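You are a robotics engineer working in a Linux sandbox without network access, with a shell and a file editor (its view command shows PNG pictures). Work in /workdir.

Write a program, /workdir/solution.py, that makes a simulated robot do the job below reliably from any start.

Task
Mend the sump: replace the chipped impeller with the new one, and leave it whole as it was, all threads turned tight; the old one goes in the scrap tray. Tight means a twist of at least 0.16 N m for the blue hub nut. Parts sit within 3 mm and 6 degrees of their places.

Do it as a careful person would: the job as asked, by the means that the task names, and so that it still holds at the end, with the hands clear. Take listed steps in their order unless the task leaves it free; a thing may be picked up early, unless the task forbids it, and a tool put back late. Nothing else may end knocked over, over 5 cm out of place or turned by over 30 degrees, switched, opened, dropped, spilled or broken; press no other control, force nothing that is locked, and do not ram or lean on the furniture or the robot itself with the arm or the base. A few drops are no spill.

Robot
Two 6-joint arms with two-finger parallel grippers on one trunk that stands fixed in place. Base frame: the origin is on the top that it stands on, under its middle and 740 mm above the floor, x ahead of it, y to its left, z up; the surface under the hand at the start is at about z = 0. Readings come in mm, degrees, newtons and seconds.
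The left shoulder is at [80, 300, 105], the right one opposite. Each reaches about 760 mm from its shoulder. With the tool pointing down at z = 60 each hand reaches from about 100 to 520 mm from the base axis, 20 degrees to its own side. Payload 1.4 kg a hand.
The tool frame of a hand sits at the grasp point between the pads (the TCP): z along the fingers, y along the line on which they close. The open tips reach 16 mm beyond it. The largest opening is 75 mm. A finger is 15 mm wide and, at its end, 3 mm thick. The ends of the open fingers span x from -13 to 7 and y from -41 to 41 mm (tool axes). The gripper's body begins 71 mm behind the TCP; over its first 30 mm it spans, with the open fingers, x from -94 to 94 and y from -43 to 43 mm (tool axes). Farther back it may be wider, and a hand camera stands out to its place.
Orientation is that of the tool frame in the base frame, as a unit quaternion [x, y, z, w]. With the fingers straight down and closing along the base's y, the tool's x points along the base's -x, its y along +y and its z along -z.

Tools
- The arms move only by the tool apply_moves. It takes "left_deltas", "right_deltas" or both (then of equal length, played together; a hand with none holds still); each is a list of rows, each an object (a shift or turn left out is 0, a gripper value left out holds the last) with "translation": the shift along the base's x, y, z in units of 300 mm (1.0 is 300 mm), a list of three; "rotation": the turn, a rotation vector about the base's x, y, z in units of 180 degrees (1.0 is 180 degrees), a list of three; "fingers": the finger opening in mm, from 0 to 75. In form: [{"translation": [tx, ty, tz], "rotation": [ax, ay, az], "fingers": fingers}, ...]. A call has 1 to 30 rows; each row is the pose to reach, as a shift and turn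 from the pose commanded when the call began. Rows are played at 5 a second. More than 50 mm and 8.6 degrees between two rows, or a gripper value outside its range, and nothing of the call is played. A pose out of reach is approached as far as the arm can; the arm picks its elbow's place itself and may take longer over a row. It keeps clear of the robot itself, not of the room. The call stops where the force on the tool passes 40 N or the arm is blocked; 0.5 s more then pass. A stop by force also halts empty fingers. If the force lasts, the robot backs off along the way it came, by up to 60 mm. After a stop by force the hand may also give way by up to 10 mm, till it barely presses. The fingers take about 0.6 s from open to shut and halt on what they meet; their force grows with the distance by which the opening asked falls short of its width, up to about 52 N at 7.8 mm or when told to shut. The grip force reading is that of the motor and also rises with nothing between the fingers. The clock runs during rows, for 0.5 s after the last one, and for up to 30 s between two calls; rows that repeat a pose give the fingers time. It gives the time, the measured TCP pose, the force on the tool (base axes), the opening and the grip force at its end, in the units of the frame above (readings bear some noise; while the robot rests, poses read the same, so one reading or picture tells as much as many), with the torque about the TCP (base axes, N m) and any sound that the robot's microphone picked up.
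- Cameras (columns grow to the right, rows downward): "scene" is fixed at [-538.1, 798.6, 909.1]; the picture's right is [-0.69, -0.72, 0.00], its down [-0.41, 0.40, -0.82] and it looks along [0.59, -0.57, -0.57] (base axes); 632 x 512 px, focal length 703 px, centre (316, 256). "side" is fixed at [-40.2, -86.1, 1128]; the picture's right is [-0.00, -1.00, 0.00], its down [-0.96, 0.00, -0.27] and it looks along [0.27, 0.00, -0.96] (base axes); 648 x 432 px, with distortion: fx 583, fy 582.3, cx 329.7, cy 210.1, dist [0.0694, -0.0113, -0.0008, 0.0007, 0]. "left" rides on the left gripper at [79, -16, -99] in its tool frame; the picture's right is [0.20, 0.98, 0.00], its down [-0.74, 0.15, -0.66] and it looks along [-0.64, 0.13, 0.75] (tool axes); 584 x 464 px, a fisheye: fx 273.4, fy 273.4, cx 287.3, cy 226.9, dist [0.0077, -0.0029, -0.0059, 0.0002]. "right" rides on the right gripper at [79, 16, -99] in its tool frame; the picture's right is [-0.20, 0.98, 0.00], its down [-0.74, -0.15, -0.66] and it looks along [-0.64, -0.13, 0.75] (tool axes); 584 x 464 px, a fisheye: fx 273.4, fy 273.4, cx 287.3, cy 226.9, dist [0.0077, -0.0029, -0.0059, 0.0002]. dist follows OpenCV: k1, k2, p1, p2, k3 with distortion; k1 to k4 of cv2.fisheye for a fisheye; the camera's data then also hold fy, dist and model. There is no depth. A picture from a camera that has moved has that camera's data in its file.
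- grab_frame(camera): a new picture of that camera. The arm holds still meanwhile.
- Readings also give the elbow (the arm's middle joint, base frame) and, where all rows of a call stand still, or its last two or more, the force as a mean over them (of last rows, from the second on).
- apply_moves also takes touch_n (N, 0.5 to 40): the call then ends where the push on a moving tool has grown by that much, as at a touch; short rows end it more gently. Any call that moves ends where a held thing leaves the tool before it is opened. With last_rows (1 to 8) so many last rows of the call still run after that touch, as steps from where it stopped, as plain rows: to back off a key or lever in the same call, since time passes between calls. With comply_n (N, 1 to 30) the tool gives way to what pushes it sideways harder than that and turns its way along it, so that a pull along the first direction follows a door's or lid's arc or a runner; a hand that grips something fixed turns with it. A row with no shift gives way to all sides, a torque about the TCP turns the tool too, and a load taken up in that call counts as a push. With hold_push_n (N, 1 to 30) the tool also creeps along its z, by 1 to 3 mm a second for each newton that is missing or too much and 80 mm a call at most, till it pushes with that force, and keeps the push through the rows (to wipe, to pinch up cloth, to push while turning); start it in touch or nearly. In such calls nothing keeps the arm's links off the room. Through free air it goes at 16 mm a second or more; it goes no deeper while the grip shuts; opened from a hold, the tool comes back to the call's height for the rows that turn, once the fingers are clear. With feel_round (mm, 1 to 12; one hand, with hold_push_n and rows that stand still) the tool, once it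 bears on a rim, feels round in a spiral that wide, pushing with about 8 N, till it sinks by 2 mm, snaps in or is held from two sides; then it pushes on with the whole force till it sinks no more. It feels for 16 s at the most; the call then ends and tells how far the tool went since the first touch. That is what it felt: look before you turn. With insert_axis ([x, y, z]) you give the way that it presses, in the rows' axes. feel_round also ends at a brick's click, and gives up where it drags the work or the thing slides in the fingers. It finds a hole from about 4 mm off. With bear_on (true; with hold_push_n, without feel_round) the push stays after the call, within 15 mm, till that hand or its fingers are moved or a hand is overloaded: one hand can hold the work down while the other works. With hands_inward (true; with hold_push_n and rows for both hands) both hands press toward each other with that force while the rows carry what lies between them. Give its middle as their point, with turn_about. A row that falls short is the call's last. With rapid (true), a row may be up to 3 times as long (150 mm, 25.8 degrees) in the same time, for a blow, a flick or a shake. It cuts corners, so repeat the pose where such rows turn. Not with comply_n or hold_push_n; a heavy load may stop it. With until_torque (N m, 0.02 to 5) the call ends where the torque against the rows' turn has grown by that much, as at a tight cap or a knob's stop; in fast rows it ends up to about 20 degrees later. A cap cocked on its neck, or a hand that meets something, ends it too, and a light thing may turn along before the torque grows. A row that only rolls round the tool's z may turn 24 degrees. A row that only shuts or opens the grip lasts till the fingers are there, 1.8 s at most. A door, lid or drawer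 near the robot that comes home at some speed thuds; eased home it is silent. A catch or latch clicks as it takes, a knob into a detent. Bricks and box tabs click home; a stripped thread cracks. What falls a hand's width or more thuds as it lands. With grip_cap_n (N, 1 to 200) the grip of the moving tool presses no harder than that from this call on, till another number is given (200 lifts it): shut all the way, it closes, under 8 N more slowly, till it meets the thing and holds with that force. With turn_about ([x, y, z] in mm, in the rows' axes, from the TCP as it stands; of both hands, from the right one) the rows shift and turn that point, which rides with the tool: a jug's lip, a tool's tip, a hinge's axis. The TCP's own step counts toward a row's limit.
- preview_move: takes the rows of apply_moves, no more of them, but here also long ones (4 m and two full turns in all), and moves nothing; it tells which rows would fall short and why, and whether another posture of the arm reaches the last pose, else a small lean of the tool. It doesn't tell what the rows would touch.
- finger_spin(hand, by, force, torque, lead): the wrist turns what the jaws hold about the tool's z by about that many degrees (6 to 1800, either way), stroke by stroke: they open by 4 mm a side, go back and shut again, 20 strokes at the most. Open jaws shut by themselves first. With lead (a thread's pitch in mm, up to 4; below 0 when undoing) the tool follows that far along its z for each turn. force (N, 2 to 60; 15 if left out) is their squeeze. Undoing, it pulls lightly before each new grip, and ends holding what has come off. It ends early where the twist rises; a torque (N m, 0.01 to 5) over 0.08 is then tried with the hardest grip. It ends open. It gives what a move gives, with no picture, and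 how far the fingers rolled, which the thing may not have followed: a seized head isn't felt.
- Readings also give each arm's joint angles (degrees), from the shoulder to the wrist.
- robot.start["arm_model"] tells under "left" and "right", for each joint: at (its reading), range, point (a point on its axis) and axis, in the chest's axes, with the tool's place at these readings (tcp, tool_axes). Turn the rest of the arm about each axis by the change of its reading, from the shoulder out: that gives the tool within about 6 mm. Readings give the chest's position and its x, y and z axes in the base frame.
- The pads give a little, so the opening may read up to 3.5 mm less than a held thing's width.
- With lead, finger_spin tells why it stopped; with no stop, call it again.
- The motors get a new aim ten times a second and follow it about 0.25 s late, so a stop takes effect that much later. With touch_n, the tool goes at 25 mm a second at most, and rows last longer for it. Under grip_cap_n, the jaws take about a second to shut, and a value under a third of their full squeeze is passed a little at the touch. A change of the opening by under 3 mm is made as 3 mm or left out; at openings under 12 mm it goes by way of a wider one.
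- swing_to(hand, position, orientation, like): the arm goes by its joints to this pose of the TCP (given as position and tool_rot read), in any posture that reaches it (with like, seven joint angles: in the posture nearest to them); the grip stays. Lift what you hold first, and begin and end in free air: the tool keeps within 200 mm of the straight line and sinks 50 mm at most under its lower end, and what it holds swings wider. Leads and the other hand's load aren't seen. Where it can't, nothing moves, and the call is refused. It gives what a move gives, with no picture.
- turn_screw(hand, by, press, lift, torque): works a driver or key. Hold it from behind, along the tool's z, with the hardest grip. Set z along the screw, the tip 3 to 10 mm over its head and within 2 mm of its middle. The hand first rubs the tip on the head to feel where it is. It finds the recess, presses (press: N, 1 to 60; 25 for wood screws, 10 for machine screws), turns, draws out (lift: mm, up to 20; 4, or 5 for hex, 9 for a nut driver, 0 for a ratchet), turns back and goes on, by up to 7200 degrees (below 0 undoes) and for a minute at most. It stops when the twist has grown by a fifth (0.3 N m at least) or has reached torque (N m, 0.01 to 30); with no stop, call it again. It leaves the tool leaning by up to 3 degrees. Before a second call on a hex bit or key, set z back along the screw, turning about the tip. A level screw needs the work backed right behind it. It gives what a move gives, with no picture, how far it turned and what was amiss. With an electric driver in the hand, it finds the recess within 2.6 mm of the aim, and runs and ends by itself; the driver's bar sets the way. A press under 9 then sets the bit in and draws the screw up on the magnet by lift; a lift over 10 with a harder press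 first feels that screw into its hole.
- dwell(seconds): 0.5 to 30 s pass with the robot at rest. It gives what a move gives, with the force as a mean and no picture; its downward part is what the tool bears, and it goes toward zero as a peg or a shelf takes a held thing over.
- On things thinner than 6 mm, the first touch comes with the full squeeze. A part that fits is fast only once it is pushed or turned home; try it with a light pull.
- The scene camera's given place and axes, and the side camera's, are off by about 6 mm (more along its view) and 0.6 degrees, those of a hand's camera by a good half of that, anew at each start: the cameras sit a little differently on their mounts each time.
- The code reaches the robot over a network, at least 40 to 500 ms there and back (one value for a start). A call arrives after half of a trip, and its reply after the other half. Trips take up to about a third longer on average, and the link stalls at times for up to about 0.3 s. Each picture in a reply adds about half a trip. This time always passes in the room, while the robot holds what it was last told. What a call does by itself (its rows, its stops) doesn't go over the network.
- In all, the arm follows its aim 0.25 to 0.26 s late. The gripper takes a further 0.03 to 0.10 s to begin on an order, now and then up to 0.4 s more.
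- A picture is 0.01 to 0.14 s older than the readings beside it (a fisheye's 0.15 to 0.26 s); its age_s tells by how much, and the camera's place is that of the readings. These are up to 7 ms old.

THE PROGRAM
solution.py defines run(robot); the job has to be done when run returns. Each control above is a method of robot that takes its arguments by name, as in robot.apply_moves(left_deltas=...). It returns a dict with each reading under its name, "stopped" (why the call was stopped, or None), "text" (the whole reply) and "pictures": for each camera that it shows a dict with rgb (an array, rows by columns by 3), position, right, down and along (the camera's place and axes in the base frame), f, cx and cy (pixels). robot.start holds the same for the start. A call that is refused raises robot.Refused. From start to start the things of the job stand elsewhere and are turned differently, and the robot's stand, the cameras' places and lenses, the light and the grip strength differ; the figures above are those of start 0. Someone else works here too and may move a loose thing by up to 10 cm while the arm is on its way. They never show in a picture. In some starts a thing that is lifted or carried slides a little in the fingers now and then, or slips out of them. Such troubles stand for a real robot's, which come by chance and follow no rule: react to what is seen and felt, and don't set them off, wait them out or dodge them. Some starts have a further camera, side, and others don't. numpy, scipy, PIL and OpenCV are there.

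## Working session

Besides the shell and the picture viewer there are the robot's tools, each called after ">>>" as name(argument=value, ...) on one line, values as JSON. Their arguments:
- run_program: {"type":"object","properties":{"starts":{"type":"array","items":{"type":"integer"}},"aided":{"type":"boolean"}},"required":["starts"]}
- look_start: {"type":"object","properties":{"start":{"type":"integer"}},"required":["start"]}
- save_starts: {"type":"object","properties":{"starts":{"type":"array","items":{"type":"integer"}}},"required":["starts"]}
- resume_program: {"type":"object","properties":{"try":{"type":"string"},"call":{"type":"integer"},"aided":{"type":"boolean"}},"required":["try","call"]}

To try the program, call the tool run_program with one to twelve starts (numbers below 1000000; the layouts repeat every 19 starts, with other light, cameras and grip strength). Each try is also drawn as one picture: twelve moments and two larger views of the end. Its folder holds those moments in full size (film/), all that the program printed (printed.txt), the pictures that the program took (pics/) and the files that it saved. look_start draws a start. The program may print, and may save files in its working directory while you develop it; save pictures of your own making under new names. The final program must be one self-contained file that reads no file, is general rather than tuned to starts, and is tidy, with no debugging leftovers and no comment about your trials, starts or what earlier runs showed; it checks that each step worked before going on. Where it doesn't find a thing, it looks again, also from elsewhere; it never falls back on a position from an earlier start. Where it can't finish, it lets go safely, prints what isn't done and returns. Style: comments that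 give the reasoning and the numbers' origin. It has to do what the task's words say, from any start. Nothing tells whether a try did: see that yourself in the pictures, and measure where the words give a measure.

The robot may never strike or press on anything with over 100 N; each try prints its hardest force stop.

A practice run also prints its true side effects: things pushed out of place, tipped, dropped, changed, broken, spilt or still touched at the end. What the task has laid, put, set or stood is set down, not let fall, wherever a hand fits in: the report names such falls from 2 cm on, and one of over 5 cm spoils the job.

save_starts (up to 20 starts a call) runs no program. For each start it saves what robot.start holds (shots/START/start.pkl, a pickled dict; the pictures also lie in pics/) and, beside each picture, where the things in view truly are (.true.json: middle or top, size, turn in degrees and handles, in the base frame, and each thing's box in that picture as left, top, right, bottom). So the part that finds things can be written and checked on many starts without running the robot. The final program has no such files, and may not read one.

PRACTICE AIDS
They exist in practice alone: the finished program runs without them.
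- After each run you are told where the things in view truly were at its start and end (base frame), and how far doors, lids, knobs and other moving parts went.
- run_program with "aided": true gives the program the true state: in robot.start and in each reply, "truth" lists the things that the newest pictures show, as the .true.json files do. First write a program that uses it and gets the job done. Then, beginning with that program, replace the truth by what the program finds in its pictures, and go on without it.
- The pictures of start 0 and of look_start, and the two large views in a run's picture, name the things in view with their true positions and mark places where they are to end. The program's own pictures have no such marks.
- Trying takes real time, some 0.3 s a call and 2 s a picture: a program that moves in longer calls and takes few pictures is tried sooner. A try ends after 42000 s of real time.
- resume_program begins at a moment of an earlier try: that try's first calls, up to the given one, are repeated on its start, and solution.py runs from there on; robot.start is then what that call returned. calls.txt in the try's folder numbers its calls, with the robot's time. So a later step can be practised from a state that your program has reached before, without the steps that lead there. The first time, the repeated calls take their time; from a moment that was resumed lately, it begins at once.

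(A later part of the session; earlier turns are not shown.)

View /tmp/m.png

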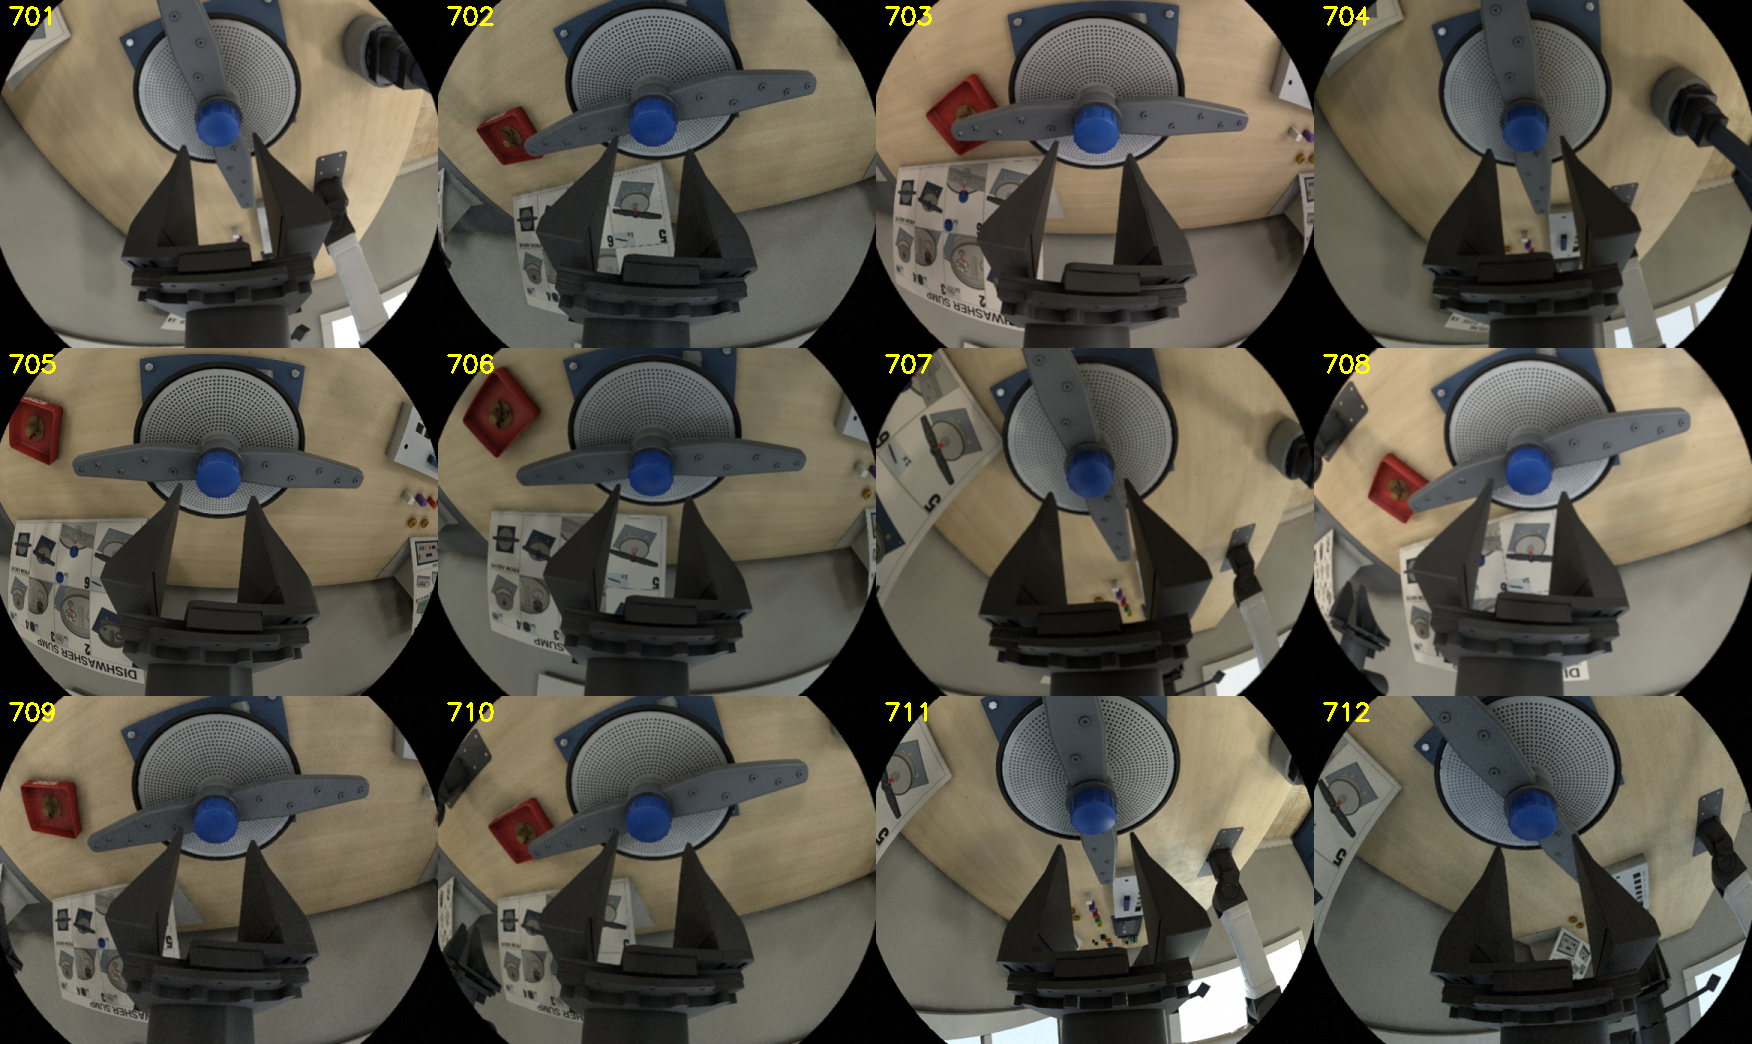

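View /tmp/m2.png

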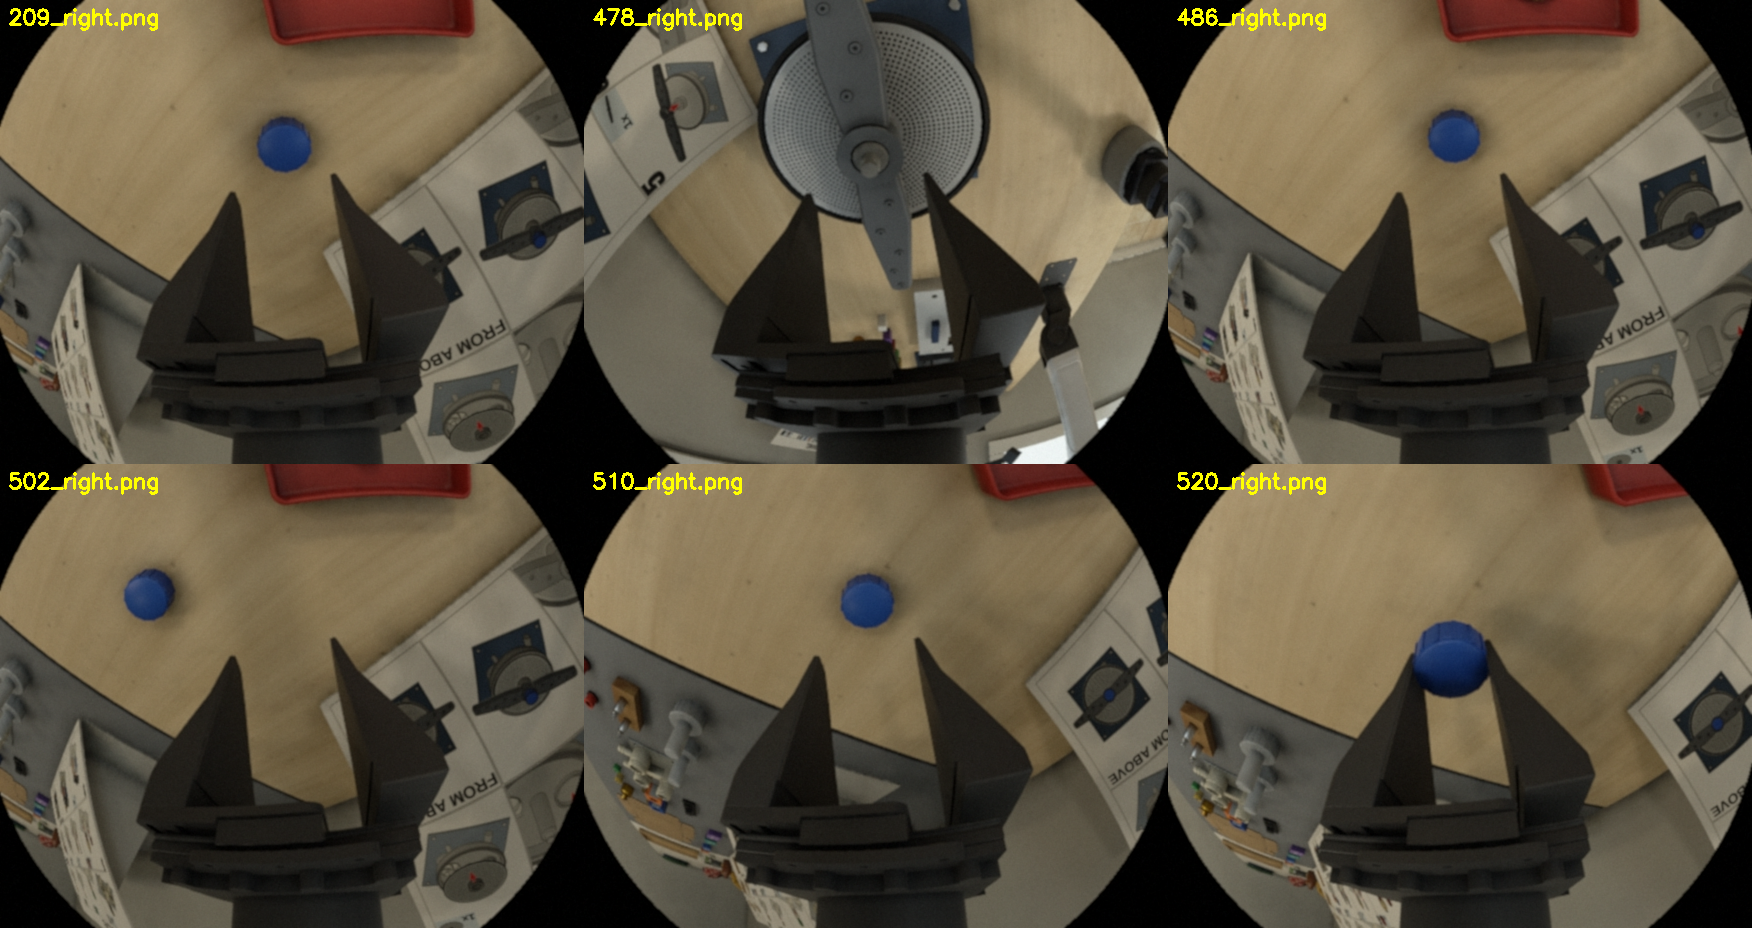

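```bash
cd /workdir; cmp solution.py runs/050_start712/solution.py && echo "identical to the tested file"; grep -n -i -E "pickle|truth|open\(|np\.load|imread|imwrite|debug|todo|trial|earlier run" solution.py; grep -c "print(" solution.py; cat runs/050_start7*/printed.txt | sort | uniq -c
```

```text
identical to the tested file
4
      1 That went wrong: the fingers missed the hub nut.
     12 The sump is mended.
```

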